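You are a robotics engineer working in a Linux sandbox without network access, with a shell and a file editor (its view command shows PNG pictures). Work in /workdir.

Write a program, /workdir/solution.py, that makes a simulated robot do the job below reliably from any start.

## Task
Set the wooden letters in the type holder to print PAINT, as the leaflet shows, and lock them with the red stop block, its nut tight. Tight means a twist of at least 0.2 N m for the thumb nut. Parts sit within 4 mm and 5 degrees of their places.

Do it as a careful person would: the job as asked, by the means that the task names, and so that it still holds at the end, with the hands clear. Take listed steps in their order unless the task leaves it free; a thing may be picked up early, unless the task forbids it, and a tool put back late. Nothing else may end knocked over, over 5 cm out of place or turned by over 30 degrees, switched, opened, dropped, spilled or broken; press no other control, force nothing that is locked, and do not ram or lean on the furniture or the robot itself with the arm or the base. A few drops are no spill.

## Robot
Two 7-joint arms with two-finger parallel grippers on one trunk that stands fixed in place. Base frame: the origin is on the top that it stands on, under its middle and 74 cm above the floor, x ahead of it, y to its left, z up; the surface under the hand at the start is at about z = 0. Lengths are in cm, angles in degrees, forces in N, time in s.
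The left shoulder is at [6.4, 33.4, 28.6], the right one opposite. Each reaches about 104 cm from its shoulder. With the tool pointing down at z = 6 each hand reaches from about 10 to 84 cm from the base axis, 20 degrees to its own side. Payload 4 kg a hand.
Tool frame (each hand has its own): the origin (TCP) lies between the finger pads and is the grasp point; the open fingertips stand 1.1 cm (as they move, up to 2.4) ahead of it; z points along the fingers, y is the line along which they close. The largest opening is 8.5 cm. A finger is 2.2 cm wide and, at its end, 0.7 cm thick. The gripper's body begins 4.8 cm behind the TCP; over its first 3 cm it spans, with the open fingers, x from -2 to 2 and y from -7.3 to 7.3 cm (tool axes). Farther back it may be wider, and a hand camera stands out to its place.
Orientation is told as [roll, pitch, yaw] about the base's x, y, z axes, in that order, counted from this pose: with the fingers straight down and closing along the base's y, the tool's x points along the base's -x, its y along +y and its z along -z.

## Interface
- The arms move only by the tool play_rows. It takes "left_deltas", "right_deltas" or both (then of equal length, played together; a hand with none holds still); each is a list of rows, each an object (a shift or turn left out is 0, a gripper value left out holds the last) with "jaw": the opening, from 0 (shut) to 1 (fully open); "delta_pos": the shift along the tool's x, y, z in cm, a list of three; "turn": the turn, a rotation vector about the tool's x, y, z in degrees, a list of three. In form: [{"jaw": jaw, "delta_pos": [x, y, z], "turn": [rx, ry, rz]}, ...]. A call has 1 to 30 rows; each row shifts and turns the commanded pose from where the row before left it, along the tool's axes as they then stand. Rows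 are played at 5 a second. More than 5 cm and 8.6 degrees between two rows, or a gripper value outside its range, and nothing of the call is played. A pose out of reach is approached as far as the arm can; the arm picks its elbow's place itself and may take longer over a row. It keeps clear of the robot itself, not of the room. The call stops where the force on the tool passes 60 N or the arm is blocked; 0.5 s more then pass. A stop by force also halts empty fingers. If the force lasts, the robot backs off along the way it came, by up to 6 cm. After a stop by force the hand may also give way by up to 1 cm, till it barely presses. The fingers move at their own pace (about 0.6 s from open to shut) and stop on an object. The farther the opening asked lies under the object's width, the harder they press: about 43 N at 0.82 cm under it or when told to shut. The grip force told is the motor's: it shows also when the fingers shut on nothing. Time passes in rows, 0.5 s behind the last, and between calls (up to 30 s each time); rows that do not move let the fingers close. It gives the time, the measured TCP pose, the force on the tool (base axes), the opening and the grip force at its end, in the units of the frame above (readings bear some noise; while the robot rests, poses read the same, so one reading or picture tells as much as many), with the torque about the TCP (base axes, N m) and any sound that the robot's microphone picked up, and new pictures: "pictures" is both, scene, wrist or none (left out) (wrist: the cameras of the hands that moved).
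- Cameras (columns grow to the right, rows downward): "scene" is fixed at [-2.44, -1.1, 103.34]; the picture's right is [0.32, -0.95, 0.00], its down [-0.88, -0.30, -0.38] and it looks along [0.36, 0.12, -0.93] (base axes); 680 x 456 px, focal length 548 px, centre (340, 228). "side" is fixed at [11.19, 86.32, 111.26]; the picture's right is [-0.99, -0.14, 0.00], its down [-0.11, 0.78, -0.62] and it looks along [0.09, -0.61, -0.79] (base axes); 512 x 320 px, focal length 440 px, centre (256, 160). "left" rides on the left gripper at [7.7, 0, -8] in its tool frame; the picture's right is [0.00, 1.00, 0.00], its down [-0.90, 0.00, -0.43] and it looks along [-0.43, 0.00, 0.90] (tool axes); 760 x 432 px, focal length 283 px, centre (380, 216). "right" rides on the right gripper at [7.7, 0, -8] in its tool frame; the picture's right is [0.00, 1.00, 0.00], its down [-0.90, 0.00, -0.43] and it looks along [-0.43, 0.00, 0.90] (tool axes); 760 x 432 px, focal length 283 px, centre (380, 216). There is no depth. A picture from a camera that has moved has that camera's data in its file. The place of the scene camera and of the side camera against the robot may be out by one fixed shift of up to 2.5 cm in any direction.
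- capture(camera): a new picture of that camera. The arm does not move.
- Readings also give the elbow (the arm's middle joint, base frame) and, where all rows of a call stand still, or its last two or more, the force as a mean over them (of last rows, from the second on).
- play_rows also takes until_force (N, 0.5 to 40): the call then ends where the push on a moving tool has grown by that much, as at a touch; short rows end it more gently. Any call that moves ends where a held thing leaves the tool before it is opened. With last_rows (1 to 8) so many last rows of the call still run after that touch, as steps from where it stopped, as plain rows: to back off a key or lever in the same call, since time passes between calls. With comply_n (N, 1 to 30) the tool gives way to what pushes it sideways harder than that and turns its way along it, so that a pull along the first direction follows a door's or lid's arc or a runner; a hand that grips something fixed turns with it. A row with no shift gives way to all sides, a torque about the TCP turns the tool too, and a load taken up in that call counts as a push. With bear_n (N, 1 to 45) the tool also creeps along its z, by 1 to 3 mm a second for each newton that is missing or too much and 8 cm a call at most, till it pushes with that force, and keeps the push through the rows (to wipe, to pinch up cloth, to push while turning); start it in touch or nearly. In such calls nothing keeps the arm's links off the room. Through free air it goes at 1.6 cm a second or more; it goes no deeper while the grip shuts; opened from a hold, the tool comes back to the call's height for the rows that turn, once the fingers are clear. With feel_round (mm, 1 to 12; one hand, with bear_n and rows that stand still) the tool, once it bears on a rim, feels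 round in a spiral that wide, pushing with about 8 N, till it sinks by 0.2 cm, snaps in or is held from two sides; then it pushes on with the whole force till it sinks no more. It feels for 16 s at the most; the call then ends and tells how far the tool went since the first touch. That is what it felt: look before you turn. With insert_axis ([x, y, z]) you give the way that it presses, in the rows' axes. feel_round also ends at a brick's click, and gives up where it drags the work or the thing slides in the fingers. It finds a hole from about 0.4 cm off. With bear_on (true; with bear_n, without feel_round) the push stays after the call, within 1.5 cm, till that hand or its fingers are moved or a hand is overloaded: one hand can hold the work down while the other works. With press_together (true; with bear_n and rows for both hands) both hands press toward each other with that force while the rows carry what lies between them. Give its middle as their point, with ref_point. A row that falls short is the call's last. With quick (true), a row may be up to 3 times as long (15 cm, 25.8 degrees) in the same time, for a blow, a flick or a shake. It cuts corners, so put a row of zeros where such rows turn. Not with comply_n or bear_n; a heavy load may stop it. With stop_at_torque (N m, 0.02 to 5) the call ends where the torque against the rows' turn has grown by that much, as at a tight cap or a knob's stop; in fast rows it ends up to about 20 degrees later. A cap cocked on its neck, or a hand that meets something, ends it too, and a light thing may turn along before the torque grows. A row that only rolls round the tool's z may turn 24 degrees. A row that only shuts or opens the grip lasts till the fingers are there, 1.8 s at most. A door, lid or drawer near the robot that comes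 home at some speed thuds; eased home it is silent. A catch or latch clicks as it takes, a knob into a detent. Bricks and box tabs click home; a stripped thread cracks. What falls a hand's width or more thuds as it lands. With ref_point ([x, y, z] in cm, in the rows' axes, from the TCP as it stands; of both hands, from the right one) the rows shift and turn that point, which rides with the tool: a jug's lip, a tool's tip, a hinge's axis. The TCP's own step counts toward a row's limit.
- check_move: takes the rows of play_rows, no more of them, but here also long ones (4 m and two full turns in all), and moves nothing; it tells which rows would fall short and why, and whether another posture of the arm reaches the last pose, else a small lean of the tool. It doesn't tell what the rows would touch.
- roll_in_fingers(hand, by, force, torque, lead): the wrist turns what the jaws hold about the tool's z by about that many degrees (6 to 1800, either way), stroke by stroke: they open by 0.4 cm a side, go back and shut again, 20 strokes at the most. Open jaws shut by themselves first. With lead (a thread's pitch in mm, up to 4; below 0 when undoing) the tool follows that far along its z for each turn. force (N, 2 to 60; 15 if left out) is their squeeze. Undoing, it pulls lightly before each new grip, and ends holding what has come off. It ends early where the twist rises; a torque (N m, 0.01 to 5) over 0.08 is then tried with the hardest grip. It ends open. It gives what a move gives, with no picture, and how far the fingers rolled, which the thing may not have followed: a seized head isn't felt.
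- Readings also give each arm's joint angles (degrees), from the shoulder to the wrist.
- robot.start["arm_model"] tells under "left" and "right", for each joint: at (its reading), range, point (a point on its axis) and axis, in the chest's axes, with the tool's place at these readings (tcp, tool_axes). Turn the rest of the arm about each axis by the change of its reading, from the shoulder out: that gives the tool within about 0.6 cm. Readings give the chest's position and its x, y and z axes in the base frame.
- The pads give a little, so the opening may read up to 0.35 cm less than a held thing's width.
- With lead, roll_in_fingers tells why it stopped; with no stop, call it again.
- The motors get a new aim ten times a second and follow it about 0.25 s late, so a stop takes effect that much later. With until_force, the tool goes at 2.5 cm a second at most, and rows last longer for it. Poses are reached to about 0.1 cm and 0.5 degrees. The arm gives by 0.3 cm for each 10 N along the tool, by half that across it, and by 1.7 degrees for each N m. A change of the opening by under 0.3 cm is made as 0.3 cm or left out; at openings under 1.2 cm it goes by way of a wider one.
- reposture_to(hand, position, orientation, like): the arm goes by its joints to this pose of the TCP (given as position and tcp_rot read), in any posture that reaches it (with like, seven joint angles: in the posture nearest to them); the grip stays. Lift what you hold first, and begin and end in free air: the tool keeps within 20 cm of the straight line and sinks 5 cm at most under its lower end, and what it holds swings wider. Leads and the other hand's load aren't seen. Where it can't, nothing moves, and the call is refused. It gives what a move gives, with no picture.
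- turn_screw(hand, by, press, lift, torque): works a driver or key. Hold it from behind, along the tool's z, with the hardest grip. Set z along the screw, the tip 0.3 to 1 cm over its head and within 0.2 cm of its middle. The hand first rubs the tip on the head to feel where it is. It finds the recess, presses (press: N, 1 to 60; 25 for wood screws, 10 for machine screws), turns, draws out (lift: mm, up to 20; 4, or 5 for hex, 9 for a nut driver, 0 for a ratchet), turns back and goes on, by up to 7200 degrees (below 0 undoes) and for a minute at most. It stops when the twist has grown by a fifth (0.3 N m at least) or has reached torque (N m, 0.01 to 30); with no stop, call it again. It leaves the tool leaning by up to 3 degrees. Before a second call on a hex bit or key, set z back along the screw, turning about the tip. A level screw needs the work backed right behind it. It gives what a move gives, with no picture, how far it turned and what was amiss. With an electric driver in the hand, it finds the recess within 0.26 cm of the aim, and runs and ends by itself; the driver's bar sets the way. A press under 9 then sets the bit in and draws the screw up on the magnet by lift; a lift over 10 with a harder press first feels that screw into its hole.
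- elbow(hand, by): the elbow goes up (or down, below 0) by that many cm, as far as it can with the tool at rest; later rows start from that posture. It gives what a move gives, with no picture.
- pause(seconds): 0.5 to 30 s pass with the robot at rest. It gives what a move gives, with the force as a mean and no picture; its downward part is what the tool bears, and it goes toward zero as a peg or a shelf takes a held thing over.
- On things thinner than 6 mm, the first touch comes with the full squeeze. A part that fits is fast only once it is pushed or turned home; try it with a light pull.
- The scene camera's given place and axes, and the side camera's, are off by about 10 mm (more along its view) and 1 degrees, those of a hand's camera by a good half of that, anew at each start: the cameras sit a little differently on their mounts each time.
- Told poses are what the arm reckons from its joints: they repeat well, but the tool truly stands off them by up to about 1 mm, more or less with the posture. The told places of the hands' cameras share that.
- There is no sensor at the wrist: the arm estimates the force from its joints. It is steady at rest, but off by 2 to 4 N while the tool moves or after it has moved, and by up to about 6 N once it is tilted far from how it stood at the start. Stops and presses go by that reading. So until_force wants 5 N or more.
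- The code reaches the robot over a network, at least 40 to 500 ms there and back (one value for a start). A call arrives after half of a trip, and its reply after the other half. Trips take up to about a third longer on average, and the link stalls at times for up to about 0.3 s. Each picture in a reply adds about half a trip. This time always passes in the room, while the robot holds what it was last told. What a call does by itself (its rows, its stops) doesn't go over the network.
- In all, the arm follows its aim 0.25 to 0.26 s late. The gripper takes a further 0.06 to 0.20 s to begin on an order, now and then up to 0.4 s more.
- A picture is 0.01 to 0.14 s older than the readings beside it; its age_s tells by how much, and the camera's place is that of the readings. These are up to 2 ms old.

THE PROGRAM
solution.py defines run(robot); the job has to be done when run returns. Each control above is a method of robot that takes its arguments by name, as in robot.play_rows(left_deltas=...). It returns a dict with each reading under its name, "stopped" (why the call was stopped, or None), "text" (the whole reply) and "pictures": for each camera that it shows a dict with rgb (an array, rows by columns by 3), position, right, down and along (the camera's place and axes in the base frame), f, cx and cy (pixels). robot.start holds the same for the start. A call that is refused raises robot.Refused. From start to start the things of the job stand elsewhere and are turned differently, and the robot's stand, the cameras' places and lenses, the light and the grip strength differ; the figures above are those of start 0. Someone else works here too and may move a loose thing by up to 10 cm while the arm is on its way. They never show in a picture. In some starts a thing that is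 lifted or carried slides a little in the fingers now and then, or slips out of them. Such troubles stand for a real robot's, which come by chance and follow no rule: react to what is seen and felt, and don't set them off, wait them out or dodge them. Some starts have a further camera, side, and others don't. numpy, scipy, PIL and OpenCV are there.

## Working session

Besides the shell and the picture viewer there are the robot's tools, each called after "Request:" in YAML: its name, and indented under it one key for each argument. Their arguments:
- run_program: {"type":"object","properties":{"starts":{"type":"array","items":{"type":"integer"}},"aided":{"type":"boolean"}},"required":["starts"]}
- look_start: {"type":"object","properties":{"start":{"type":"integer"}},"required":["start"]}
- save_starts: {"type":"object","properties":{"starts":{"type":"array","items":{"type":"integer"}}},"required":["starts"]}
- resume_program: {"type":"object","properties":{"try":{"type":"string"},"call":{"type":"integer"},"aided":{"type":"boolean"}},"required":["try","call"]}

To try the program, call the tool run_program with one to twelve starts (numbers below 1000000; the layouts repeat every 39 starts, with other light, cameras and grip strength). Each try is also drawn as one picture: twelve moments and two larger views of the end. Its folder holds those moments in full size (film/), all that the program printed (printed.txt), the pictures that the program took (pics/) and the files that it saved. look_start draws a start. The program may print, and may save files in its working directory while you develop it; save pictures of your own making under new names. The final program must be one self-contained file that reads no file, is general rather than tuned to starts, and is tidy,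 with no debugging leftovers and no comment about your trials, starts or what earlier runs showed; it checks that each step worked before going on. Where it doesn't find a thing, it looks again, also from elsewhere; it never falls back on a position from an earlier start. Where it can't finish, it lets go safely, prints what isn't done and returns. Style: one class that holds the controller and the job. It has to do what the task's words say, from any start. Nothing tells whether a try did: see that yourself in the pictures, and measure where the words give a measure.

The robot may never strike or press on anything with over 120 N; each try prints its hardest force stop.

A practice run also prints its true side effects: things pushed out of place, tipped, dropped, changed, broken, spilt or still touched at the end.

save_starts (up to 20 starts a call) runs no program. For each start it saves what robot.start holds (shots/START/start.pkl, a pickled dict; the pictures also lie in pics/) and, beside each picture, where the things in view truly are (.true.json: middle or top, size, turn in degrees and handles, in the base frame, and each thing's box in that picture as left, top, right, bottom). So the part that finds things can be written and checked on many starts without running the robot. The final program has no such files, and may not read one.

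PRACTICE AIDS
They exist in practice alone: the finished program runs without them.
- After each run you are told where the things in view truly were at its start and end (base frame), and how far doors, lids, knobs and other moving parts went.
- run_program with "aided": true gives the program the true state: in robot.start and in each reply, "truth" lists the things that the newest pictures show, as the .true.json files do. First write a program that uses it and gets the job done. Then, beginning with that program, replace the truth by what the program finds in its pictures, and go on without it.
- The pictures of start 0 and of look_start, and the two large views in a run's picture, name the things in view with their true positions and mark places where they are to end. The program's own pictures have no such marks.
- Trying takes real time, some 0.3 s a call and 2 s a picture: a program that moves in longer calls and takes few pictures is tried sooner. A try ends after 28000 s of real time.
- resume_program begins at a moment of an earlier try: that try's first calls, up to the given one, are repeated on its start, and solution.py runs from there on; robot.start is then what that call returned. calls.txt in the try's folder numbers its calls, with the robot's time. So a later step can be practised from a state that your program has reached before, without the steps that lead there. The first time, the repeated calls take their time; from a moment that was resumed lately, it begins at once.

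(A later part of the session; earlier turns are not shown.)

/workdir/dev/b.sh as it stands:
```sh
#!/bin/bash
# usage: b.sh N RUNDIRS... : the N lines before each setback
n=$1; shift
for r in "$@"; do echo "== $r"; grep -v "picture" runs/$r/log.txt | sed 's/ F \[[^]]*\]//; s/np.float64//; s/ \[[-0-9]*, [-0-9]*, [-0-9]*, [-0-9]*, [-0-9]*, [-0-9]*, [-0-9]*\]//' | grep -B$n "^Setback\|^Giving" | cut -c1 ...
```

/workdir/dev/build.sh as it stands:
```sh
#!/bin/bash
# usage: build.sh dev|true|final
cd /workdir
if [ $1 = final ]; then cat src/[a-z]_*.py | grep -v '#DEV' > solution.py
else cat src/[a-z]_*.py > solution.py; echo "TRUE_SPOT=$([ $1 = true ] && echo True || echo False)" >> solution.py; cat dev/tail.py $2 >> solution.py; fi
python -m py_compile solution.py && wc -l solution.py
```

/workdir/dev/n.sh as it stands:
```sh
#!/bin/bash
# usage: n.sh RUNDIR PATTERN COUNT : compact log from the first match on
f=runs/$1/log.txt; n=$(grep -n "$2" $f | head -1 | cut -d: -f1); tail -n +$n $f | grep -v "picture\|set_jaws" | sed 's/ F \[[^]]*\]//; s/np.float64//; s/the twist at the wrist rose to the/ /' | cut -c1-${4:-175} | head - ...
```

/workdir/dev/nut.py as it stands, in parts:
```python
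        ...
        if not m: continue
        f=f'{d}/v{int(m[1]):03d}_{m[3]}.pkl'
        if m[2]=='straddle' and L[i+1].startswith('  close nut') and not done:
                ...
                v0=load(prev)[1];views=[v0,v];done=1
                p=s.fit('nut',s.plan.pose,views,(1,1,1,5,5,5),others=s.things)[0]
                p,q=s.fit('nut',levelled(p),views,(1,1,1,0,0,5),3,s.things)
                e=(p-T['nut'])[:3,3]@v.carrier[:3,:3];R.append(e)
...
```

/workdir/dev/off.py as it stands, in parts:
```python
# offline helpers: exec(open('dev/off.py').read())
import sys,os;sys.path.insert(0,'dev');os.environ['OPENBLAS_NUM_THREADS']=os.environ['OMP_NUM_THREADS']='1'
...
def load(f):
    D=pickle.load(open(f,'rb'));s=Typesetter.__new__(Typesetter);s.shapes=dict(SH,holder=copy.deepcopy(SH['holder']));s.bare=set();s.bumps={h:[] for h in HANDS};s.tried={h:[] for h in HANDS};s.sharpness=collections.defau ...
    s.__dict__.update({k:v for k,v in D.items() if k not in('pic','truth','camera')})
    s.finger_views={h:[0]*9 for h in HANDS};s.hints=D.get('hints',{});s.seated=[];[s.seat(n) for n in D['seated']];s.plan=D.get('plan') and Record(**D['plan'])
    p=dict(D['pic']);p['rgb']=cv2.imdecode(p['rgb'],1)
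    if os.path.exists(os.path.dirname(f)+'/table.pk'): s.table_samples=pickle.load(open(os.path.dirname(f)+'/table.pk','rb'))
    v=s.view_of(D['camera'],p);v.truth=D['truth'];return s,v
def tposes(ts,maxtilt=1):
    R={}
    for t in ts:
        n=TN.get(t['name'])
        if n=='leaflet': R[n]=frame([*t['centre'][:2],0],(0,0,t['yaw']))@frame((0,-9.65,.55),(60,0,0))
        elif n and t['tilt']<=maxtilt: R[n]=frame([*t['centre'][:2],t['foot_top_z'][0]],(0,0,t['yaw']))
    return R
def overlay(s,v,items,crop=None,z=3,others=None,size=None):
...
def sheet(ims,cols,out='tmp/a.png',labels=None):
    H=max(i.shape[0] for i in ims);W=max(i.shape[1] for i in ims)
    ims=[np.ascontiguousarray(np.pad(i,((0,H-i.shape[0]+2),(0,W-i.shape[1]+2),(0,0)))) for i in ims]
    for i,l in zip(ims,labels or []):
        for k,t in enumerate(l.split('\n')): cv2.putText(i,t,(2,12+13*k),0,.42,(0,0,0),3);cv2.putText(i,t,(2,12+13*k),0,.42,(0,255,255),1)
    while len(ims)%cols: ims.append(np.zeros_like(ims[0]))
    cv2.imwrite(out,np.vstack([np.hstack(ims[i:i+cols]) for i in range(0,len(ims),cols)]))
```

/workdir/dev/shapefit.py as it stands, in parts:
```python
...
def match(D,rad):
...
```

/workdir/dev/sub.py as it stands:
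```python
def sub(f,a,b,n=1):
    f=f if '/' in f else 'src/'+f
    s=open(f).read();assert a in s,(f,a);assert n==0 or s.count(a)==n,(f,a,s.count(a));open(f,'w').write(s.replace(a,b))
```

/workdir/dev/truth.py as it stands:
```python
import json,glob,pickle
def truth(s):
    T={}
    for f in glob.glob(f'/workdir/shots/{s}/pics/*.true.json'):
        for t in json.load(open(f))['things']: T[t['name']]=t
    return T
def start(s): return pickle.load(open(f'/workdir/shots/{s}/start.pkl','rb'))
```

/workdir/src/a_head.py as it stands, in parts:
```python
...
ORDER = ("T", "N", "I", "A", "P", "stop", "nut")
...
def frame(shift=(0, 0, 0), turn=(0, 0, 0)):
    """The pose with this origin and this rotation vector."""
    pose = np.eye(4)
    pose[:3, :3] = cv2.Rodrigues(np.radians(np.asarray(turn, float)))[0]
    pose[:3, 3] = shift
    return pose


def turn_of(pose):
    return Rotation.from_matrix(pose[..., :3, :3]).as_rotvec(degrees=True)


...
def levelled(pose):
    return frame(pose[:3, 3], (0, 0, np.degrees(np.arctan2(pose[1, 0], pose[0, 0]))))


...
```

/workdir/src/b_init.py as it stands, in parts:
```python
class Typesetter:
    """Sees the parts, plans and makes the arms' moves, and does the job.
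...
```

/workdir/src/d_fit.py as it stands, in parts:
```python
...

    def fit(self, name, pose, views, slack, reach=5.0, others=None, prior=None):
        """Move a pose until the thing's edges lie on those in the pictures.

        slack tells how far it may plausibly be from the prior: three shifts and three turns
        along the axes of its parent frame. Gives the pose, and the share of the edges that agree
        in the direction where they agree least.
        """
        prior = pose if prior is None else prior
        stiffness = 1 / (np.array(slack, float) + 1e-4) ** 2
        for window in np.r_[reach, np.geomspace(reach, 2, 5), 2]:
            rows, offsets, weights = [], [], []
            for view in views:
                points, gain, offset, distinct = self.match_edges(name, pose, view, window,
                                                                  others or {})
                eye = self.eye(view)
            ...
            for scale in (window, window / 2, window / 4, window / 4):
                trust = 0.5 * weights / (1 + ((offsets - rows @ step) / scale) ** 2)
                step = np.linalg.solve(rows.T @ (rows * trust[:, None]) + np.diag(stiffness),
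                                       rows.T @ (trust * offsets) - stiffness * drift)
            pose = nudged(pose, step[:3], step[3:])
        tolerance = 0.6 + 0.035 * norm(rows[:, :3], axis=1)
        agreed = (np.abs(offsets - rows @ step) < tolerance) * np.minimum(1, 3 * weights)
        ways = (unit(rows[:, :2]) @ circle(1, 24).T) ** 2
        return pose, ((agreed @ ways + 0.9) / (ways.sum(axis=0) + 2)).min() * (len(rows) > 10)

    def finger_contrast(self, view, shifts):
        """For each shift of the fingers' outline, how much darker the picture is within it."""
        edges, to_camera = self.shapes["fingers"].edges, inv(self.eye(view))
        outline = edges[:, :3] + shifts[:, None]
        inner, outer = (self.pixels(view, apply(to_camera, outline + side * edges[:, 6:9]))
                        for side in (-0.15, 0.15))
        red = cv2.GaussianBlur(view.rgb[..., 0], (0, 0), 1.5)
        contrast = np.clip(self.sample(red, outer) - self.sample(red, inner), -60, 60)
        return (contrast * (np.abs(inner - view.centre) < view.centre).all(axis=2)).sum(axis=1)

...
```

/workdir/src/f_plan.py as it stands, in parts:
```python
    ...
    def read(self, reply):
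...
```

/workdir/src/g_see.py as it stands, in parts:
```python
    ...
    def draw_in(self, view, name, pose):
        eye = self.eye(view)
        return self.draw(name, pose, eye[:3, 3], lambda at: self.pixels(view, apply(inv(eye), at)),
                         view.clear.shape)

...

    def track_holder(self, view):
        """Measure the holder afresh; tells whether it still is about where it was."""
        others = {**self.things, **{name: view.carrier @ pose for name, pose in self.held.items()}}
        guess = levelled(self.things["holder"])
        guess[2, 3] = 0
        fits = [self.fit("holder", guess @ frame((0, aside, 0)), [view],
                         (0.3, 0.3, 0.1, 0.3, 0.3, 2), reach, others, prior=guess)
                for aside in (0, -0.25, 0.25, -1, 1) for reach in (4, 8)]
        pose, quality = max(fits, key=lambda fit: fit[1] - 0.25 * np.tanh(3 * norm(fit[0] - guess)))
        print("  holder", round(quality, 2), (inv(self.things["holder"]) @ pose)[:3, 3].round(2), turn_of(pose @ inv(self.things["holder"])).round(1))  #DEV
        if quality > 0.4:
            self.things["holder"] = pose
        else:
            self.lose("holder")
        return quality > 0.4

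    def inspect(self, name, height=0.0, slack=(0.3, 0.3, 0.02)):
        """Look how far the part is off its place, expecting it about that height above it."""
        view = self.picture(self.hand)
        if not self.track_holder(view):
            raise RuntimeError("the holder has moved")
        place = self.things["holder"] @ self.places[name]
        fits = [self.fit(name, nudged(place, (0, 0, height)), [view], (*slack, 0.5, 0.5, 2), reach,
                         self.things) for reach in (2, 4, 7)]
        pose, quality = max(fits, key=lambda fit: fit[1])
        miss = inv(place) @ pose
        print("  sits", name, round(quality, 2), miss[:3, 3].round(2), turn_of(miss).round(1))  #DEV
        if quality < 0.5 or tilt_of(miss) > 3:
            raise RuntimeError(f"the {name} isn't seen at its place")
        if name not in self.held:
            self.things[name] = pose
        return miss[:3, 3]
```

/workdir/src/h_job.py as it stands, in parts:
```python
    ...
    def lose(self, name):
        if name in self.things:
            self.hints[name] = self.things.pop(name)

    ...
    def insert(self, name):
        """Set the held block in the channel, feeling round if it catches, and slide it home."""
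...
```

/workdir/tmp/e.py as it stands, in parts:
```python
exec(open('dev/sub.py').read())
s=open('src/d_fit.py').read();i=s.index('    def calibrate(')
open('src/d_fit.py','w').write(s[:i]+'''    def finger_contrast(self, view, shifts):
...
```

View /workdir/tmp/a.png

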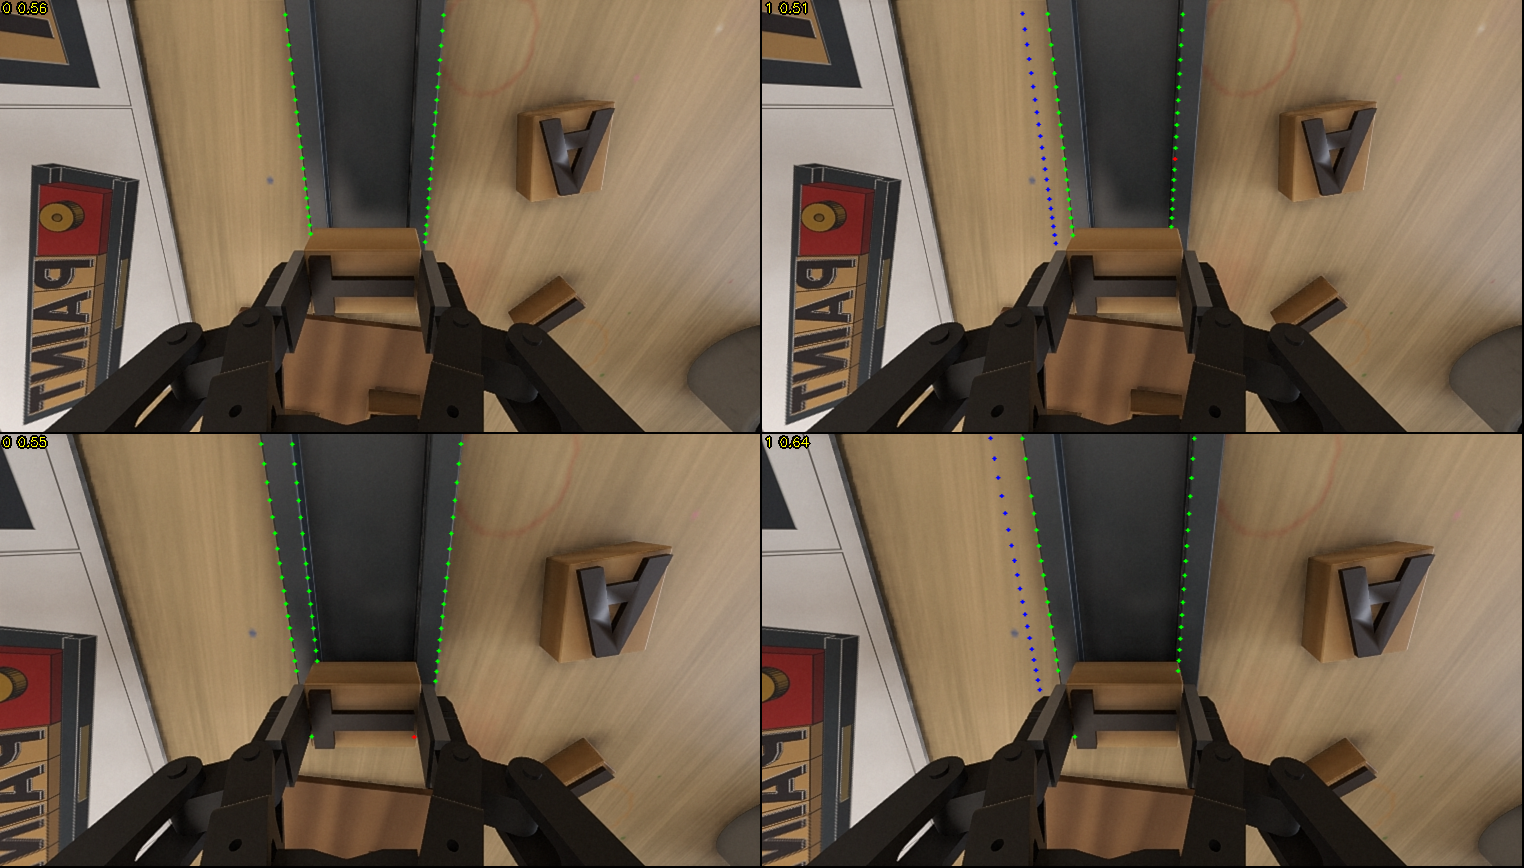

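```bash
cd /workdir && cat > tmp/t.py <<'E'
exec(open('dev/off.py').read())
import re,random,inspect as I_
src=open('src/d_fit.py').read()
i=src.index('    def fit(');j=src.index('    def finger_contrast')
exec('class X:\n'+src[i:j].replace(".min() * (len(rows) > 10)"," * (len(rows) > 10)"))
Typesetter.fit2=X.fit
F=[]
for d in sorted(glob.glob('runs/02[0-3]_*')):
    if not os.path.exists(d+'/log.txt'): continue
    for l in open(d+'/log.txt'):
        m=re.match(r'#(\d+) \S*(aim|inspect)/picture (\w+)',l)
        if m and os.path.exists(f:=f'{d}/v{int(m[1]):03d}_{m[3]}.pkl'): F.append(f)
print(len(F))
def one(f):
    s,v=load(f);T=tposes(v.truth or []).get('holder')
    if T is None or 'holder' not in s.things: return None
    others={**s.things,**{n:v.carrier@p for n,p in s.held.items()}}
    g=levelled(s.things['holder']);g[2,3]=0;name=ORDER[len(s.seated)]
    R=[]
    for a in (0,-.25,.25,-1,1):
        for r in (4,8):
            p,q=s.fit2('holder',g@frame((0,a,0)),[v],(0.3,0.3,0.1,0.3,0.3,2),r,others,prior=g)
            e=(inv(T@s.places[name])@p@s.places[name])[:2,3]
            R.append((q.min(),q.mean(),norm(p-g),*e))
    return f,name,np.array(R)
from multiprocessing import Pool
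with Pool(2) as P: out=[r for r in P.map(one,F) if r]
pickle.dump(out,open('tmp/hold.pkl','wb'));print(len(out))
E
time python tmp/t.py
```

```text
529
529
real	1m38.794s
user	2m45.450s
sys	0m0.636s
```

```bash
cd /workdir && cat > tmp/t1.py <<'E'
import pickle,numpy as np
np.set_printoptions(suppress=True,linewidth=200,precision=2)
out=pickle.load(open('tmp/hold.pkl','rb'))
for lab,key in [('min',lambda R:R[:,0]-.25*np.tanh(3*R[:,2])),('mean.25',lambda R:R[:,1]-.25*np.tanh(3*R[:,2])),('mean.12',lambda R:R[:,1]-.12*np.tanh(3*R[:,2])),('mean.05',lambda R:R[:,1]-.05*np.tanh(3*R[:,2]))]:
    B=np.array([R[key(R).argmax()] for f,n,R in out])
    print(lab,'lat',np.percentile(abs(B[:,4]),(50,90,99,100)),'along',np.percentile(abs(B[:,3]),(50,90,99,100)),'qmin',np.percentile(B[:,0],(0,1,5,50)),'qmean',np.percentile(B[:,1],(0,1,5,50)))
    for (f,n,R),b in zip(out,B):
        if abs(b[4])>.25 or abs(b[3])>.4 or b[0]<.42 or b[1]<.6: print('   ',f[5:],n,b)
E
python tmp/t1.py
```

```text
min lat [0.06 0.14 1.1  1.15] along [0.07 0.17 0.74 1.42] qmin [0.08 0.45 0.47 0.88] qmean [0.49 0.63 0.79 0.92]
    020_start34/v042_left.pkl N [ 0.72  0.79  1.34 -0.75 -1.1 ]
    021_start31/v022_left.pkl T [ 0.83  0.92  0.54 -0.5  -0.07]
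    022_start44/v096_left.pkl I [0.31 0.65 0.11 1.42 0.03]
    022_start61/v044_left.pkl N [ 0.87  0.9   0.5  -0.63  0.11]
    022_start61/v046_left.pkl N [ 0.54  0.74  0.12 -0.71  0.08]
    022_start61/v070_right.pkl I [ 0.39  0.67  0.15 -0.04  0.01]
    023_start103/v050_right.pkl N [ 0.87  0.92  0.76 -1.01 -0.03]
    023_start103/v052_right.pkl N [ 0.33  0.51  1.1  -0.95 -1.15]
    023_start103/v060_right.pkl N [ 0.87  0.87  0.95 -1.1  -0.  ]
    023_start103/v062_right.pkl N [ 0.24  0.63  0.21 -1.31 -0.  ]
    023_start45/v044_right.pkl N [ 0.91  0.92  0.65 -0.63  0.09]
    023_start46/v023_right.pkl T [ 0.46  0.87  0.2  -0.15 -0.26]
    023_start46/v025_right.pkl T [ 0.46  0.88  0.17 -0.15 -0.25]
    023_start47/v061_left.pkl N [ 0.08  0.62  0.11  0.04 -0.01]
    023_start47/v063_left.pkl N [ 0.46  0.49  0.19 -0.65 -1.05]
    023_start48/v040_left.pkl T [ 0.64  0.68  1.04 -0.08  1.1 ]
    023_start48/v061_left.pkl T [ 0.49  0.58  0.02 -0.08  1.12]
    023_start48/v063_left.pkl T [ 0.64  0.66  0.11 -0.18  1.12]
    023_start48/v084_left.pkl T [ 0.48  0.55  0.02 -0.18  1.12]
    023_start48/v086_left.pkl T [ 0.64  0.67  0.13 -0.31  1.1 ]
mean.25 lat [0.06 0.14 0.21 0.26] along [0.07 0.17 0.37 1.42] qmin [0.08 0.4  0.46 0.88] qmean [0.61 0.68 0.79 0.92]
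    020_start34/v042_left.pkl N [ 0.12  0.66  0.12 -0.07  0.03]
    022_start44/v096_left.pkl I [0.31 0.65 0.11 1.42 0.03]
    022_start61/v046_left.pkl N [ 0.54  0.74  0.12 -0.71  0.08]
    022_start61/v070_right.pkl I [ 0.39  0.67  0.15 -0.04  0.01]
    023_start103/v052_right.pkl N [ 0.2   0.61  0.19 -1.19 -0.01]
    023_start103/v062_right.pkl N [ 0.24  0.63  0.21 -1.31 -0.  ]
    023_start46/v023_right.pkl T [ 0.46  0.87  0.2  -0.15 -0.26]
    023_start46/v025_right.pkl T [ 0.46  0.88  0.17 -0.15 -0.25]
    023_start47/v061_left.pkl N [ 0.08  0.62  0.11  0.04 -0.01]
    023_start47/v063_left.pkl N [ 0.46  0.75  1.1  -0.65 -0.06]
    023_start48/v040_left.pkl T [ 0.42  0.85  0.17 -0.    0.03]
mean.12 lat [0.06 0.14 0.22 1.1 ] along [0.07 0.17 0.61 1.42] qmin [0.08 0.43 0.46 0.88] qmean [0.61 0.72 0.79 0.92]
    020_start34/v042_left.pkl N [ 0.72  0.79  1.34 -0.75 -1.1 ]
    021_start31/v022_left.pkl T [ 0.83  0.92  0.54 -0.5  -0.07]
    022_start44/v096_left.pkl I [0.31 0.65 0.11 1.42 0.03]
    022_start61/v046_left.pkl N [ 0.54  0.74  0.12 -0.71  0.08]
    022_start61/v070_right.pkl I [ 0.39  0.67  0.15 -0.04  0.01]
    023_start103/v052_right.pkl N [ 0.2   0.61  0.19 -1.19 -0.01]
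    023_start103/v062_right.pkl N [ 0.24  0.63  0.21 -1.31 -0.  ]
    023_start46/v023_right.pkl T [ 0.46  0.87  0.2  -0.15 -0.26]
    023_start46/v025_right.pkl T [ 0.46  0.88  0.17 -0.15 -0.25]
    023_start47/v061_left.pkl N [ 0.08  0.62  0.11  0.04 -0.01]
    023_start47/v063_left.pkl N [ 0.46  0.75  1.1  -0.65 -0.06]
    023_start48/v040_left.pkl T [ 0.42  0.85  0.17 -0.    0.03]
mean.05 lat [0.06 0.14 0.22 1.1 ] along [0.07 0.17 0.63 1.42] qmin [0.08 0.45 0.47 0.88] qmean [0.61 0.72 0.79 0.92]
    020_start34/v042_left.pkl N [ 0.72  0.79  1.34 -0.75 -1.1 ]
    021_start31/v022_left.pkl T [ 0.83  0.92  0.54 -0.5  -0.07]
    022_start44/v096_left.pkl I [0.31 0.65 0.11 1.42 0.03]
    022_start61/v044_left.pkl N [ 0.87  0.9   0.5  -0.63  0.11]
    022_start61/v070_right.pkl I [ 0.39  0.67  0.15 -0.04  0.01]
    023_start103/v052_right.pkl N [ 0.2   0.61  0.19 -1.19 -0.01]
    023_start103/v062_right.pkl N [ 0.24  0.63  0.21 -1.31 -0.  ]
    023_start45/v044_right.pkl N [ 0.91  0.92  0.65 -0.63  0.09]
    023_start46/v023_right.pkl T [ 0.46  0.87  0.2  -0.15 -0.26]
    023_start46/v025_right.pkl T [ 0.46  0.88  0.17 -0.15 -0.25]
    023_start47/v061_left.pkl N [ 0.08  0.62  0.11  0.04 -0.01]
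    023_start47/v063_left.pkl N [ 0.46  0.75  1.1  -0.65 -0.06]
```

```bash
cd /workdir && cat > tmp/t2.py <<'E'
exec(open('dev/off.py').read())
ims=[];L=[]
for f in sys.argv[1:]:
    s,v=load('runs/'+f)
    T=tposes(v.truth).get('holder')
    others={**s.things,**{n:v.carrier@p for n,p in s.held.items()}}
    g=levelled(s.things['holder']);g[2,3]=0
    print(f,'guess err',(inv(T)@g)[:3,3],turn_of(inv(T)@g))
    s.track_holder(v);p=s.things.get('holder',g)
    for q,l in((T,'true'),(p,'fit')):
        im=overlay(s,v,[('holder',q)],z=2,others=others)[:680,440:1080]
        ims.append(cv2.resize(im,None,fx=.6,fy=.6,interpolation=cv2.INTER_AREA));L.append(f[4:]+' '+l)
sheet(ims,4,labels=L)
E
python tmp/t2.py 023_start103/v050_right.pkl 022_start61/v044_left.pkl 023_start47/v061_left.pkl 022_start44/v096_left.pkl
```

```text
023_start103/v050_right.pkl guess err [-0.26 -0.03  0.  ] [ 0.   0.  -0.1]
  holder 0.87 [-0.76 -0.01 -0.01] [ 0.2 -0.1  0.1]
022_start61/v044_left.pkl guess err [-0.13  0.11  0.  ] [ 0.    0.   -0.08]
  holder 0.87 [-0.5  0.  -0. ] [0.1 0.  0. ]
023_start47/v061_left.pkl guess err [0.03 0.04 0.  ] [ 0.    0.   -0.44]
  holder 0.08 [ 0.01 -0.05 -0.01] [0.1 0.  0.5]
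022_start44/v096_left.pkl guess err [1.32 0.06 0.  ] [ 0.    0.   -0.39]
  holder 0.31 [ 0.1  -0.03  0.02] [-0.1 -0.   0.4]
```

View /workdir/tmp/a.png

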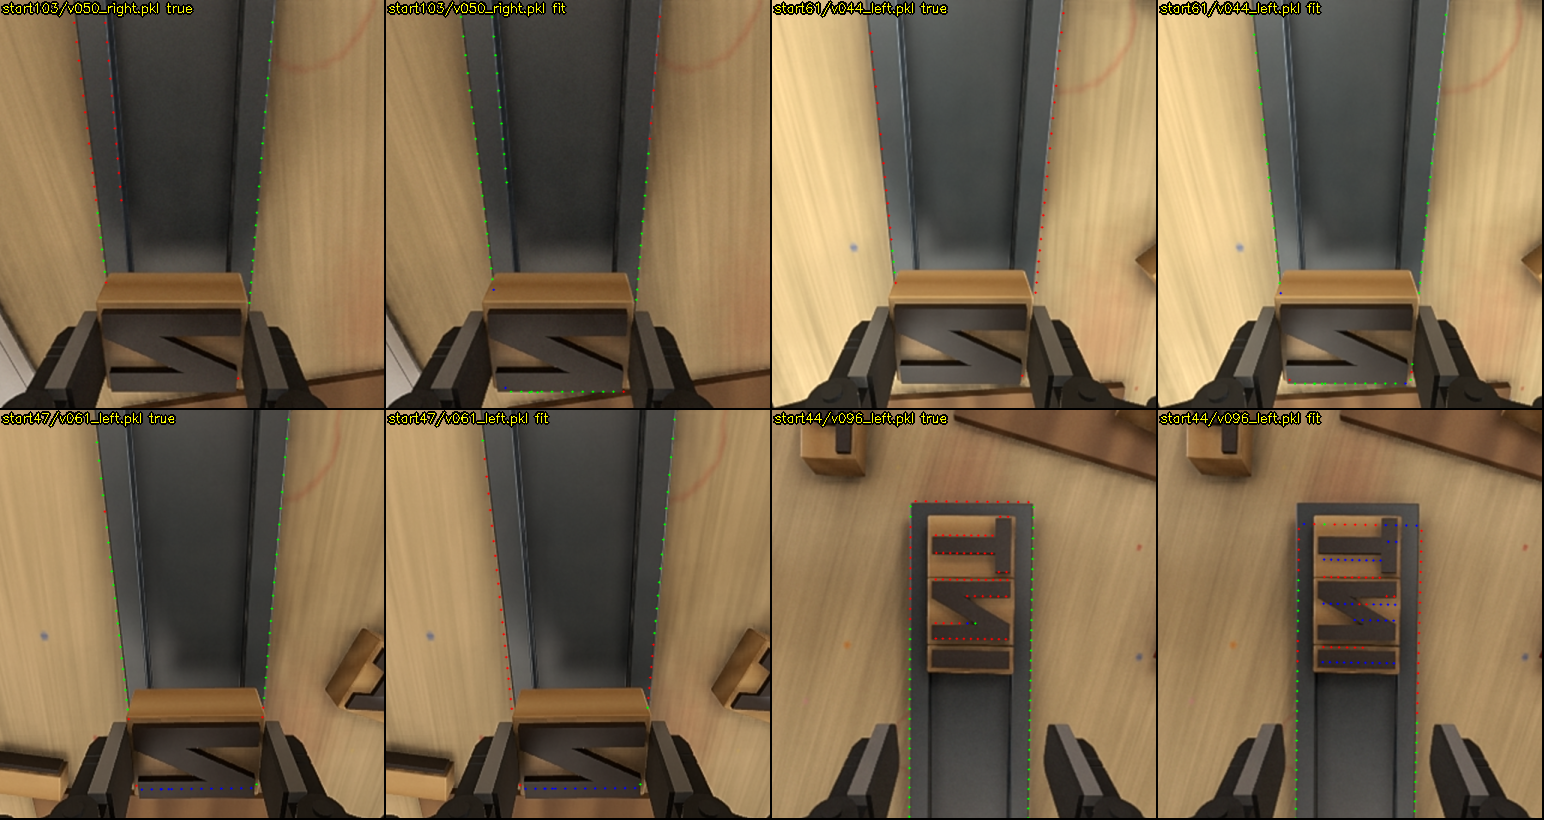

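```bash
cd /workdir && cp -r src tmp/src_bak2 && python - <<'E'
import re
s=open('tmp/t.py').read()
s=s.replace("others={**s.things,**{n:v.carrier@p for n,p in s.held.items()}}","""others=s.things
    for n,p in s.held.items(): v.clear=v.clear*(cv2.dilate(s.draw_in(v,n,v.carrier@p)[...,0],np.ones((17,17)))==0)""")
s=s.replace("""    R=[]
    for a in (0,-.25,.25,-1,1):
        for r in (4,8):
            p,q=s.fit2('holder',g@frame((0,a,0))""","""    R=[];rng=np.random.default_rng(abs(hash(f))%9999);g0=g
    for g in (g0,g0@frame((rng.uniform(-.3,1.4),rng.uniform(-1.2,1.2),0),(0,0,rng.uniform(-2,2)))):
      for a in ((0,0),(0,-.25),(0,.25),(0,-1),(0,1),(-1,0)):
        for r in (4,8):
            p,q=s.fit2('holder',g@frame((*a,0))""")
open('tmp/t.py','w').write(s)
s=open('tmp/t1.py').read()
s='''import pickle,numpy as np
np.set_printoptions(suppress=True,linewidth=200,precision=2)
out=pickle.load(open('tmp/hold.pkl','rb'))
for lab,key in [('min',lambda R:R[:,0]-.25*np.tanh(3*R[:,2])),('mean.25',lambda R:R[:,1]-.25*np.tanh(3*R[:,2])),('mean.12',lambda R:R[:,1]-.12*np.tanh(3*R[:,2]))]:
    B=np.array([R[key(R[:12]).argmax()] for f,n,R in out])
    print(lab,'lat',np.percentile(abs(B[:,4]),(50,90,99,100)),'along',np.percentile(abs(B[:,3]),(50,90,99,100)),'qmin',np.percentile(B[:,0],(0,1,5,50)),'qmean',np.percentile(B[:,1],(0,1,5,50)))
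    for (f,n,R),b in zip(out,B):
        if lab!='min' and (abs(b[4])>.25 or abs(b[3])>.4 or b[0]<.42 or b[1]<.72): print('   ',f[5:],n,b)
    B=np.array([R[12+key(R[12:]).argmax()] for f,n,R in out])
    for ok,l in ((B[:,0]>.4,'min'),((B[:,1]>.7),'mean.7'),((B[:,1]>.75),'mean.75'),((B[:,1]>.7)&(B[:,0]>.4),'both')):
        print('  perturbed',l,'accepted',ok.mean().round(2),'bad lat',(ok&(abs(B[:,4])>.3)).mean().round(3),'bad along',(ok&(abs(B[:,3])>.4)).mean().round(3))
'''
open('tmp/t1.py','w').write(s)
E
time python tmp/t.py; python tmp/t1.py
```

```text
529
529
min lat [0.06 0.14 0.26 1.12] along [0.07 0.16 0.26 2.17] qmin [0.42 0.45 0.47 0.89] qmean [0.47 0.71 0.81 0.92]
  perturbed min accepted 0.95 bad lat 0.221 bad along 0.081
  perturbed mean.7 accepted 0.74 bad lat 0.017 bad along 0.028
  perturbed mean.75 accepted 0.72 bad lat 0.002 bad along 0.026
  perturbed both accepted 0.74 bad lat 0.017 bad along 0.028
mean.25 lat [0.06 0.14 0.21 0.26] along [0.07 0.16 0.27 1.31] qmin [0.24 0.45 0.47 0.89] qmean [0.65 0.77 0.81 0.92]
    022_start61/v046_left.pkl N [ 0.7   0.82  0.11 -0.7   0.08]
    023_start103/v052_right.pkl N [ 0.24  0.65  0.24 -1.24 -0.01]
    023_start103/v062_right.pkl N [ 0.24  0.65  0.22 -1.31 -0.01]
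    023_start46/v023_right.pkl T [ 0.46  0.87  0.2  -0.15 -0.26]
    023_start46/v025_right.pkl T [ 0.46  0.87  0.17 -0.15 -0.25]
    023_start47/v063_left.pkl N [ 0.67  0.85  1.1  -0.64 -0.05]
  perturbed min accepted 0.91 bad lat 0.102 bad along 0.1
  perturbed mean.7 accepted 0.82 bad lat 0.009 bad along 0.096
  perturbed mean.75 accepted 0.79 bad lat 0.0 bad along 0.083
  perturbed both accepted 0.81 bad lat 0.009 bad along 0.089
mean.12 lat [0.06 0.14 0.21 0.26] along [0.07 0.16 0.26 2.17] qmin [0.42 0.45 0.47 0.89] qmean [0.71 0.77 0.81 0.92]
    023_start103/v052_right.pkl N [ 0.42  0.71  1.13 -2.14 -0.02]
    023_start103/v062_right.pkl N [ 0.43  0.72  1.07 -2.17 -0.01]
    023_start46/v023_right.pkl T [ 0.46  0.87  0.2  -0.15 -0.26]
    023_start46/v025_right.pkl T [ 0.46  0.87  0.17 -0.15 -0.25]
    023_start47/v063_left.pkl N [ 0.67  0.85  1.1  -0.64 -0.05]
  perturbed min accepted 0.92 bad lat 0.1 bad along 0.102
  perturbed mean.7 accepted 0.83 bad lat 0.009 bad along 0.1
  perturbed mean.75 accepted 0.8 bad lat 0.0 bad along 0.083
  perturbed both accepted 0.82 bad lat 0.009 bad along 0.095
real	3m22.912s
user	6m8.725s
sys	0m0.571s
```

```bash
cd /workdir && python - <<'E'
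import sys;sys.path.insert(0,'dev')
from sub import sub
sub('src/d_fit.py','''    def fit(self, name, pose, views, slack, reach=5.0, others=None, prior=None):''','''    def fit(self, name, pose, views, slack, reach=5.0, others=None, prior=None, verdict=np.min):''')
sub('src/d_fit.py','''        along the axes of its parent frame. Gives the pose, and the share of the edges that agree
        in the direction where they agree least.
''','''        along the axes of its parent frame. Gives the pose and its quality: the verdict on the
        shares of the edges that agree, direction by direction.
''')
sub('src/d_fit.py','''        return pose, ((agreed @ ways + 0.9) / (ways.sum(axis=0) + 2)).min() * (len(rows) > 10)''','''        return pose, verdict((agreed @ ways + 0.9) / (ways.sum(axis=0) + 2)) * (len(rows) > 10)''')
s=open('src/g_see.py').read()
i=s.index('    def track_holder');j=s.index('    def inspect')
s=s[:i]+'''    def track_holder(self, view):
        """Measure the holder afresh; tells whether it still is about where it was."""
        view = Record(**vars(view))
        for name, pose in self.held.items():
            part = self.draw_in(view, name, view.carrier @ pose)[..., 0]
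            view.clear = view.clear * (cv2.dilate(part, np.ones((17, 17))) == 0)
        guess = levelled(self.things["holder"])
        guess[2, 3] = 0
        shifts = (0, 0, 0), (0, -0.25, 0), (0, 0.25, 0), (0, -1, 0), (0, 1, 0), (-1, 0, 0)
        fits = [self.fit("holder", guess @ frame(shift), [view], (0.3, 0.3, 0.1, 0.3, 0.3, 2),
                         reach, self.things, guess, np.mean)
                for shift in shifts for reach in (4, 8)]
        pose, quality = max(fits, key=lambda fit: fit[1] - 0.2 * np.tanh(3 * norm(fit[0] - guess)))
        print("  holder", round(quality, 2), (inv(self.things["holder"]) @ pose)[:3, 3].round(2), turn_of(pose @ inv(self.things["holder"])).round(1))  #DEV
        if quality > 0.72:
            self.things["holder"] = pose
        else:
            self.lose("holder")
        return "holder" in self.things

'''+s[j:]
open('src/g_see.py','w').write(s)
E
dev/b.sh 14 023_start47 | cut -c1-150 | head -90; grep -c . runs/023_start103/log.txt; dev/n.sh 023_start103 "^#49" 40 150
```

```text
== 023_start47
  spot T 3.8 s holder:0.2 L:0.1 A:0.2 P:0.2 T:0.2 nut:0.2 missed ['N', 'I', 'stop', 'E']
  plan T 0.7 s ('right', 693, (4.8), False)
#14 travel/travel/swing l 70.8 [37.18, 51.01, 32.99] [0.0, 0.1, -150.0] w 8.53 
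#15 approach/travel/swing r 74.1 [43.77, -16.52, 22.92] [1.1, -0.4, -162.7] w 8.53 
#16 approach/travel/swing r 77.1 [15.48, 9.7, 12.39] [0.5, -0.4, -115.4] w 8.53 
  spot T 2.5 s holder:0.1 A:0.2 T:0.1 missed ['N', 'I', 'P', 'stop', 'nut', 'L', 'E']
  plan T 0.5 s ('right', 366, (4.8), False)
#18 straddle/set_jaws r 81.4 [15.56, 9.67, 12.38] [0.4, -0.4, -115.4] w 5.72  
#19 straddle/glide r 82.8 [15.75, 9.79, 6.38] [0.4, 0.3, -115.9] w 5.72  
  close T 0.95 [15.79  9.75  0.  ] 0.0 [-0.06 -0.02 -0.01] [0.  0.3 0. ]
#21 straddle/glide r 83.8 [15.84, 9.76, 5.42] [0.0, 0.0, -115.9] w 5.72  
#22 straddle/glide r 86.2 [15.8, 9.76, 3.17] [-0.1, 0.1, -116.4] w 5.72  
#23 take/set_jaws r 87.3 [15.79, 9.74, 3.16] [-0.1, 0.1, -116.4] w 4.79  
#24 take/rise/glide r 88.6 [15.81, 9.71, 8.63] [-0.1, 0.3, -116.3] w 4.0  stopped in row 4 (right hand): the held thing left 
Setback: the T isn't properly in the fingers
--
#56 straddle/glide l 156.5 [49.35, 27.1, 5.38] [-0.1, -0.3, 137.3] w 5.72  
#57 straddle/glide l 158.8 [49.46, 27.1, 3.26] [0.1, 0.1, 136.9] w 5.72  
#58 take/set_jaws l 160.0 [49.48, 27.1, 3.28] [0.1, 0.0, 136.9] w 4.79  
#59 take/rise/glide l 161.4 [49.41, 27.14, 8.75] [0.1, 0.0, 136.9] w 4.79  
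#60 carry/travel/swing l 164.4 [33.55, 0.94, 8.59] [-0.1, 0.1, 92.4] w 4.79 
  held N 0.87 [-0.19  0.   -0.04] [ 0.  -0.1 -0.2]
  holder 0.69 [-0.81 -1.18  0.01] [0.3 0.  0.5]
#62 insert/lower/glide l 166.6 [32.53, 1.41, 5.96] [-0.2, -0.2, 92.9] w 4.79  
  held N 0.79 [ 0.04  0.   -0.01] [ 0.   0.9 -0.1]
  holder 0.46 [ 0.13 -0.07 -0.03] [-0.2  0.1 -1.5]
#64 insert/glide l 168.4 [32.4, 1.38, 5.6] [0.5, -0.4, 91.6] w 4.79  
#65 insert/glide l 170.6 [32.44, 1.35, 5.04] [0.4, -0.7, 91.1] w 4.79  stopped in row 8 (left hand): touch
#66 insert l 187.7 [32.4, 1.37, 4.99] [0.5, -0.5, 93.5] w 4.79  the left tool went since the first touch: [-0.05, 0.03, -0.03
#67 insert l 204.5 [31.89, 0.82, 4.98] [0.2, -0.3, 93.3] w 4.79  the left tool went since the first touch: [-0.52, -0.54, 0.0
Setback: the N doesn't go into the channel
--
#71 put_down/release/set_jaws l 213.5 [20.01, -8.12, 3.36] [0.0, -1.1, 93.3] w 5.72  
#72 put_down/release/glide l 215.1 [20.02, -8.23, 10.21] [0.0, -1.0, 93.3] w 5.72  
  plan N 1.0 s ('left', 319, (4.8), False)
#73 approach/travel/swing l 217.1 [19.95, -7.96, 12.31] [-0.1, -0.2, 93.3] w 5.72 
#74 approach/set_jaws l 218.1 [19.95, -7.97, 12.32] [-0.1, -0.2, 93.3] w 8.53  
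  spot N 3.8 s N:0.1 A:0.1 missed ['holder', 'I', 'P', 'stop', 'nut', 'L', 'E', 'leaflet']
  plan N 0.8 s ('left', 318, (4.8), False)
#76 straddle/set_jaws l 223.9 [19.95, -7.97, 12.32] [-0.1, -0.2, 93.3] w 5.72  
#77 straddle/glide l 225.3 [19.99, -8.06, 6.35] [-0.1, 0.5, 93.3] w 5.72  
  close N 0.92 [19.94 -8.07 -0.  ] 0.0 [-0.03 -0.01 -0.03] [-0.3  0.4 -0.1]
#79 straddle/glide l 226.3 [19.97, -7.99, 5.51] [-0.1, 0.0, 93.3] w 5.72  
#80 straddle/glide l 229.1 [19.99, -8.06, 3.23] [-0.1, 0.0, 93.3] w 5.72  
#81 take/set_jaws l 230.3 [19.99, -8.07, 3.22] [-0.1, 0.0, 93.3] w 4.79  
#82 take/rise/glide l 231.7 [19.96, -8.06, 8.76] [-0.1, -0.4, 93.3] w 4.03  stopped in row 4 (left hand): the held thing left
Setback: the N isn't properly in the fingers
--
#132 approach/travel/swing l 347.8 [49.98, 27.07, 13.17] [0.0, 54.7, 90.0] w 5.72 
#133 approach/travel/swing l 350.4 [46.06, 22.22, 7.28] [17.9, 17.5, 91.1] w 5.72 
#134 approach/travel/swing l 353.0 [49.98, 16.79, 12.3] [-0.3, -12.9, 89.9] w 5.72 
#135 approach/set_jaws l 354.2 [49.98, 16.8, 12.29] [-0.3, -12.9, 89.8] w 8.53  
  spot I 1.9 s L:0.4 E:0.3 I:0.2 missed ['holder', 'A', 'P', 'stop', 'nut', 'leaflet']
  plan I 0.7 s ('left', 345, (4.8), False)
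#137 straddle/set_jaws l 358.1 [49.98, 16.8, 12.29] [-0.3, -12.9, 89.8] w 5.72  
#138 straddle/glide l 359.7 [49.76, 19.26, 6.33] [-0.7, -0.8, 88.8] w 5.72  
  close I 0.93 [49.87 20.05 -0.  ] 0.0 [-0.09  0.01 -0.03] [-0.5 -0.7  0.1]
#140 straddle/glide l 360.7 [49.85, 19.59, 5.48] [0.1, -0.1, 88.8] w 5.72  
#141 straddle/glide l 363.2 [49.85, 19.46, 3.22] [0.1, -0.1, 88.3] w 5.72  
#142 take/set_jaws l 364.2 [49.85, 19.5, 3.19] [0.0, 0.4, 88.3] w 4.79  
#143 take/rise/glide l 365.6 [49.85, 19.48, 8.71] [0.0, 0.4, 88.3] w 4.79  
#144 carry/travel/swing l 368.1 [39.87, 3.1, 8.6] [0.0, 0.6, 90.6] w 3.92 stopped (left hand): the held thing left the tool; 
Setback: stopped (left hand): the held thing left the tool; the commanded pose is now the measured one
--
#147 look_at/travel/swing l 373.6 [37.16, 6.17, 18.8] [0.1, 25.8, 135.4] w 5.72 
  spot I 3.1 s leaflet: holder:0.2 I:0.2 L:0.1 nut:0.2 missed ['A', 'P', 'stop', 'E']
  plan I 0.9 s ('left', 481, (4.8), False)
#149 approach/travel/swing l 380.5 [41.93, 6.28, 12.41] [0.3, 0.1, 96.2] w 5.72 
#150 approach/set_jaws l 381.6 [41.92, 6.29, 12.4] [0.3, 0.1, 96.2] w 8.53  
  spot I 2.7 s holder:0.1 A:0.1 E:0.2 I:0.5/t8 missed ['P', 'stop', 'nut', 'L', 'leaflet']
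  plan I 0.8 s ('left', 352, (4.8), False)
#152 straddle/set_jaws l 386.5 [41.92, 6.29, 12.41] [0.3, 0.1, 96.2] w 5.72  
#153 straddle/glide l 387.8 [41.78, 6.68, 6.84] [0.9, 7.4, 96.9] w 5.72  
  close I 0.75 [41.62  6.49  0.25] 8.9 [-0.11 -0.07 -0.13] [-4.1  0.4  2.9]
#155 straddle/glide l 388.9 [42.15, 6.84, 5.63] [5.4, 7.2, 99.3] w 5.72  
#156 straddle/glide l 391.2 [41.88, 6.53, 3.45] [5.5, 7.2, 99.2] w 5.72  
#157 take/set_jaws l 392.2 [41.88, 6.51, 3.5] [5.4, 7.2, 99.2] w 4.9  
#158 take/rise/glide l 393.6 [41.9, 6.43, 9.0] [5.4, 7.2, 99.2] w 4.9  
Setback: the I sits askew in the fingers
306
#49 carry/travel/swing r 147.9 [37.84, -0.0, 8.63] [0.1, 0.1, 78.8] w 4.79 [62, 37, 24, 102, -21, 45, -128] 
  held N 0.85 [ 0.03 -0.01  0.  ] [ 0.   0.3 -0.1]
  holder 0.87 [-0.76 -0.01 -0.01] [ 0.2 -0.1  0.1]
#51 insert/lower/glide r 150.8 [37.91, 0.6, 5.99] [0.1, -0.6, 79.0] w 4.79  
  held N 0.79 [ 0.02 -0.    0.01] [ 0.   0.5 -0. ]
  holder 0.33 [ 0.06 -1.1  -0.07] [-0.2  0.   0.2]
#53 lower/rise/glide r 153.2 [37.94, 0.83, 10.11] [-0.1, -0.7, 79.0] w 4.79  
#54 look_at/travel/swing r 156.5 [34.91, -1.31, 19.72] [0.0, 25.2, 135.1] w 4.79 [73, 28, 12, 98, 21, 64, -117] 
  spot holder 1.4 s leaflet: stop:0.2 P:0.2 nut:0.2 missed ['holder', 'N', 'I', 'A', 'L', 'E']
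  spot None 2.4 s leaflet: stop:0.8 A:0.7 nut:0.9 missed ['holder', 'N', 'I', 'P', 'L', 'E']
#57 look_at/travel/swing r 163.2 [30.93, 2.91, 29.69] [0.1, 25.1, 135.1] w 4.79 [76, 25, 8, 82, 20, 84, -117] 
  spot holder 2.4 s leaflet: holder:0.2 stop:0.1 P:0.2 E:0.4 nut:0.2 missed ['N', 'I', 'A', 'L']
#59 carry/travel/swing r 169.2 [37.72, -0.09, 8.61] [0.1, -0.8, 78.6] w 4.79 [47, 35, 3, 103, -3, 42, -144] 
  held N 0.83 [-0.02 -0.   -0.  ] [ 0.  -0.4 -0.1]
  holder 0.87 [-0.95  0.05 -0.01] [-0.   0.  -0.2]
#61 insert/lower/glide r 171.9 [37.95, 0.7, 6.07] [0.1, -0.8, 78.6] w 4.79  
  held N 0.87 [ 0.02  0.   -0.02] [0. 0. 0.]
  holder 0.24 [-0.2   0.02 -0.06] [-0.1 -0.   0.2]
#63 lower/rise/glide r 174.3 [37.99, 0.99, 10.25] [0.1, -0.8, 78.7] w 4.79  
#64 look_at/travel/swing r 177.1 [34.91, -1.16, 19.79] [0.1, 25.3, 135.1] w 4.79 [72, 28, 11, 97, 21, 65, -117] 
  spot holder 1.5 s leaflet: stop:0.3 P:0.1 nut:0.3 missed ['holder', 'N', 'I', 'A', 'L', 'E']
  spot None 2.4 s leaflet: stop:0.6 A:0.7 nut:0.9 missed ['holder', 'N', 'I', 'P', 'L', 'E']
#67 look_at/travel/swing r 183.9 [30.92, 2.94, 29.74] [0.1, 25.2, 135.1] w 4.79 [77, 25, 10, 82, 19, 84, -116] 
  spot holder 2.6 s leaflet: holder:0.2 stop:0.1 P:0.2 E:0.4 nut:0.3 missed ['N', 'I', 'A', 'L']
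#69 carry/travel/swing r 190.0 [37.73, -0.05, 8.6] [0.2, -0.2, 78.9] w 4.79 [47, 36, 2, 102, -2, 42, -145] 
  held N 0.85 [-0.   -0.   -0.01] [ 0.  -0.1 -0. ]
  holder 0.51 [-0.    0.04 -0.05] [0.1 0.  0.2]
#71 insert/lower/glide r 192.6 [37.81, -0.15, 5.64] [-0.1, -0.5, 78.5] w 4.79  
  held N 0.78 [ 0.01 -0.    0.  ] [0.  0.3 0. ]
  holder 0.7 [ 0.02 -0.    0.01] [-0.1  0.  -0.2]
#73 insert/glide r 194.7 [37.79, -0.07, 5.37] [-0.1, -0.5, 78.5] w 4.79  
#74 insert/glide r 197.4 [37.86, -0.0, 4.1] [0.1, -0.2, 78.8] w 4.79  
#75 insert/glide r 200.2 [37.95, 0.52, 4.12] [0.2, 0.0, 78.8] w 4.79  
#77 insert/release/glide r 203.4 [38.03, 0.73, 10.97] [0.4, -0.5, 78.8] w 5.68  
  holder 0.91 [0.   0.04 0.03] [0.  0.  0.2]
  sits N 0.8 [0.01 0.02 0.  ] [-0.   0.1 -0.1]
  plan I 0.6 s ('right', 577, (4.8), False)
#79 approach/travel/swing r 207.8 [35.13, 20.13, 11.97] [-0.3, -0.4, 136.3] w 5.68 [62, 49, 3, 66, -3, 65, -103] 
#80 approach/travel/swing r 210.8 [22.9, 34.45, 12.33] [-0.4, 0.2, -167.2] w 5.68 [76, 65, 0, 31, 0, 84, -63] 
  spot I 1.4 s L:0.1 A:0.2 missed ['holder', 'I', 'P', 'stop', 'nut', 'E']
```

```bash
cd /workdir && dev/build.sh dev && rm -rf runs/00* runs/01[0-4]_* 2>/dev/null; df -h . | tail -1
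```

```text
1523 solution.py
/dev/vda        252G  8.2G   73G  11% /
```

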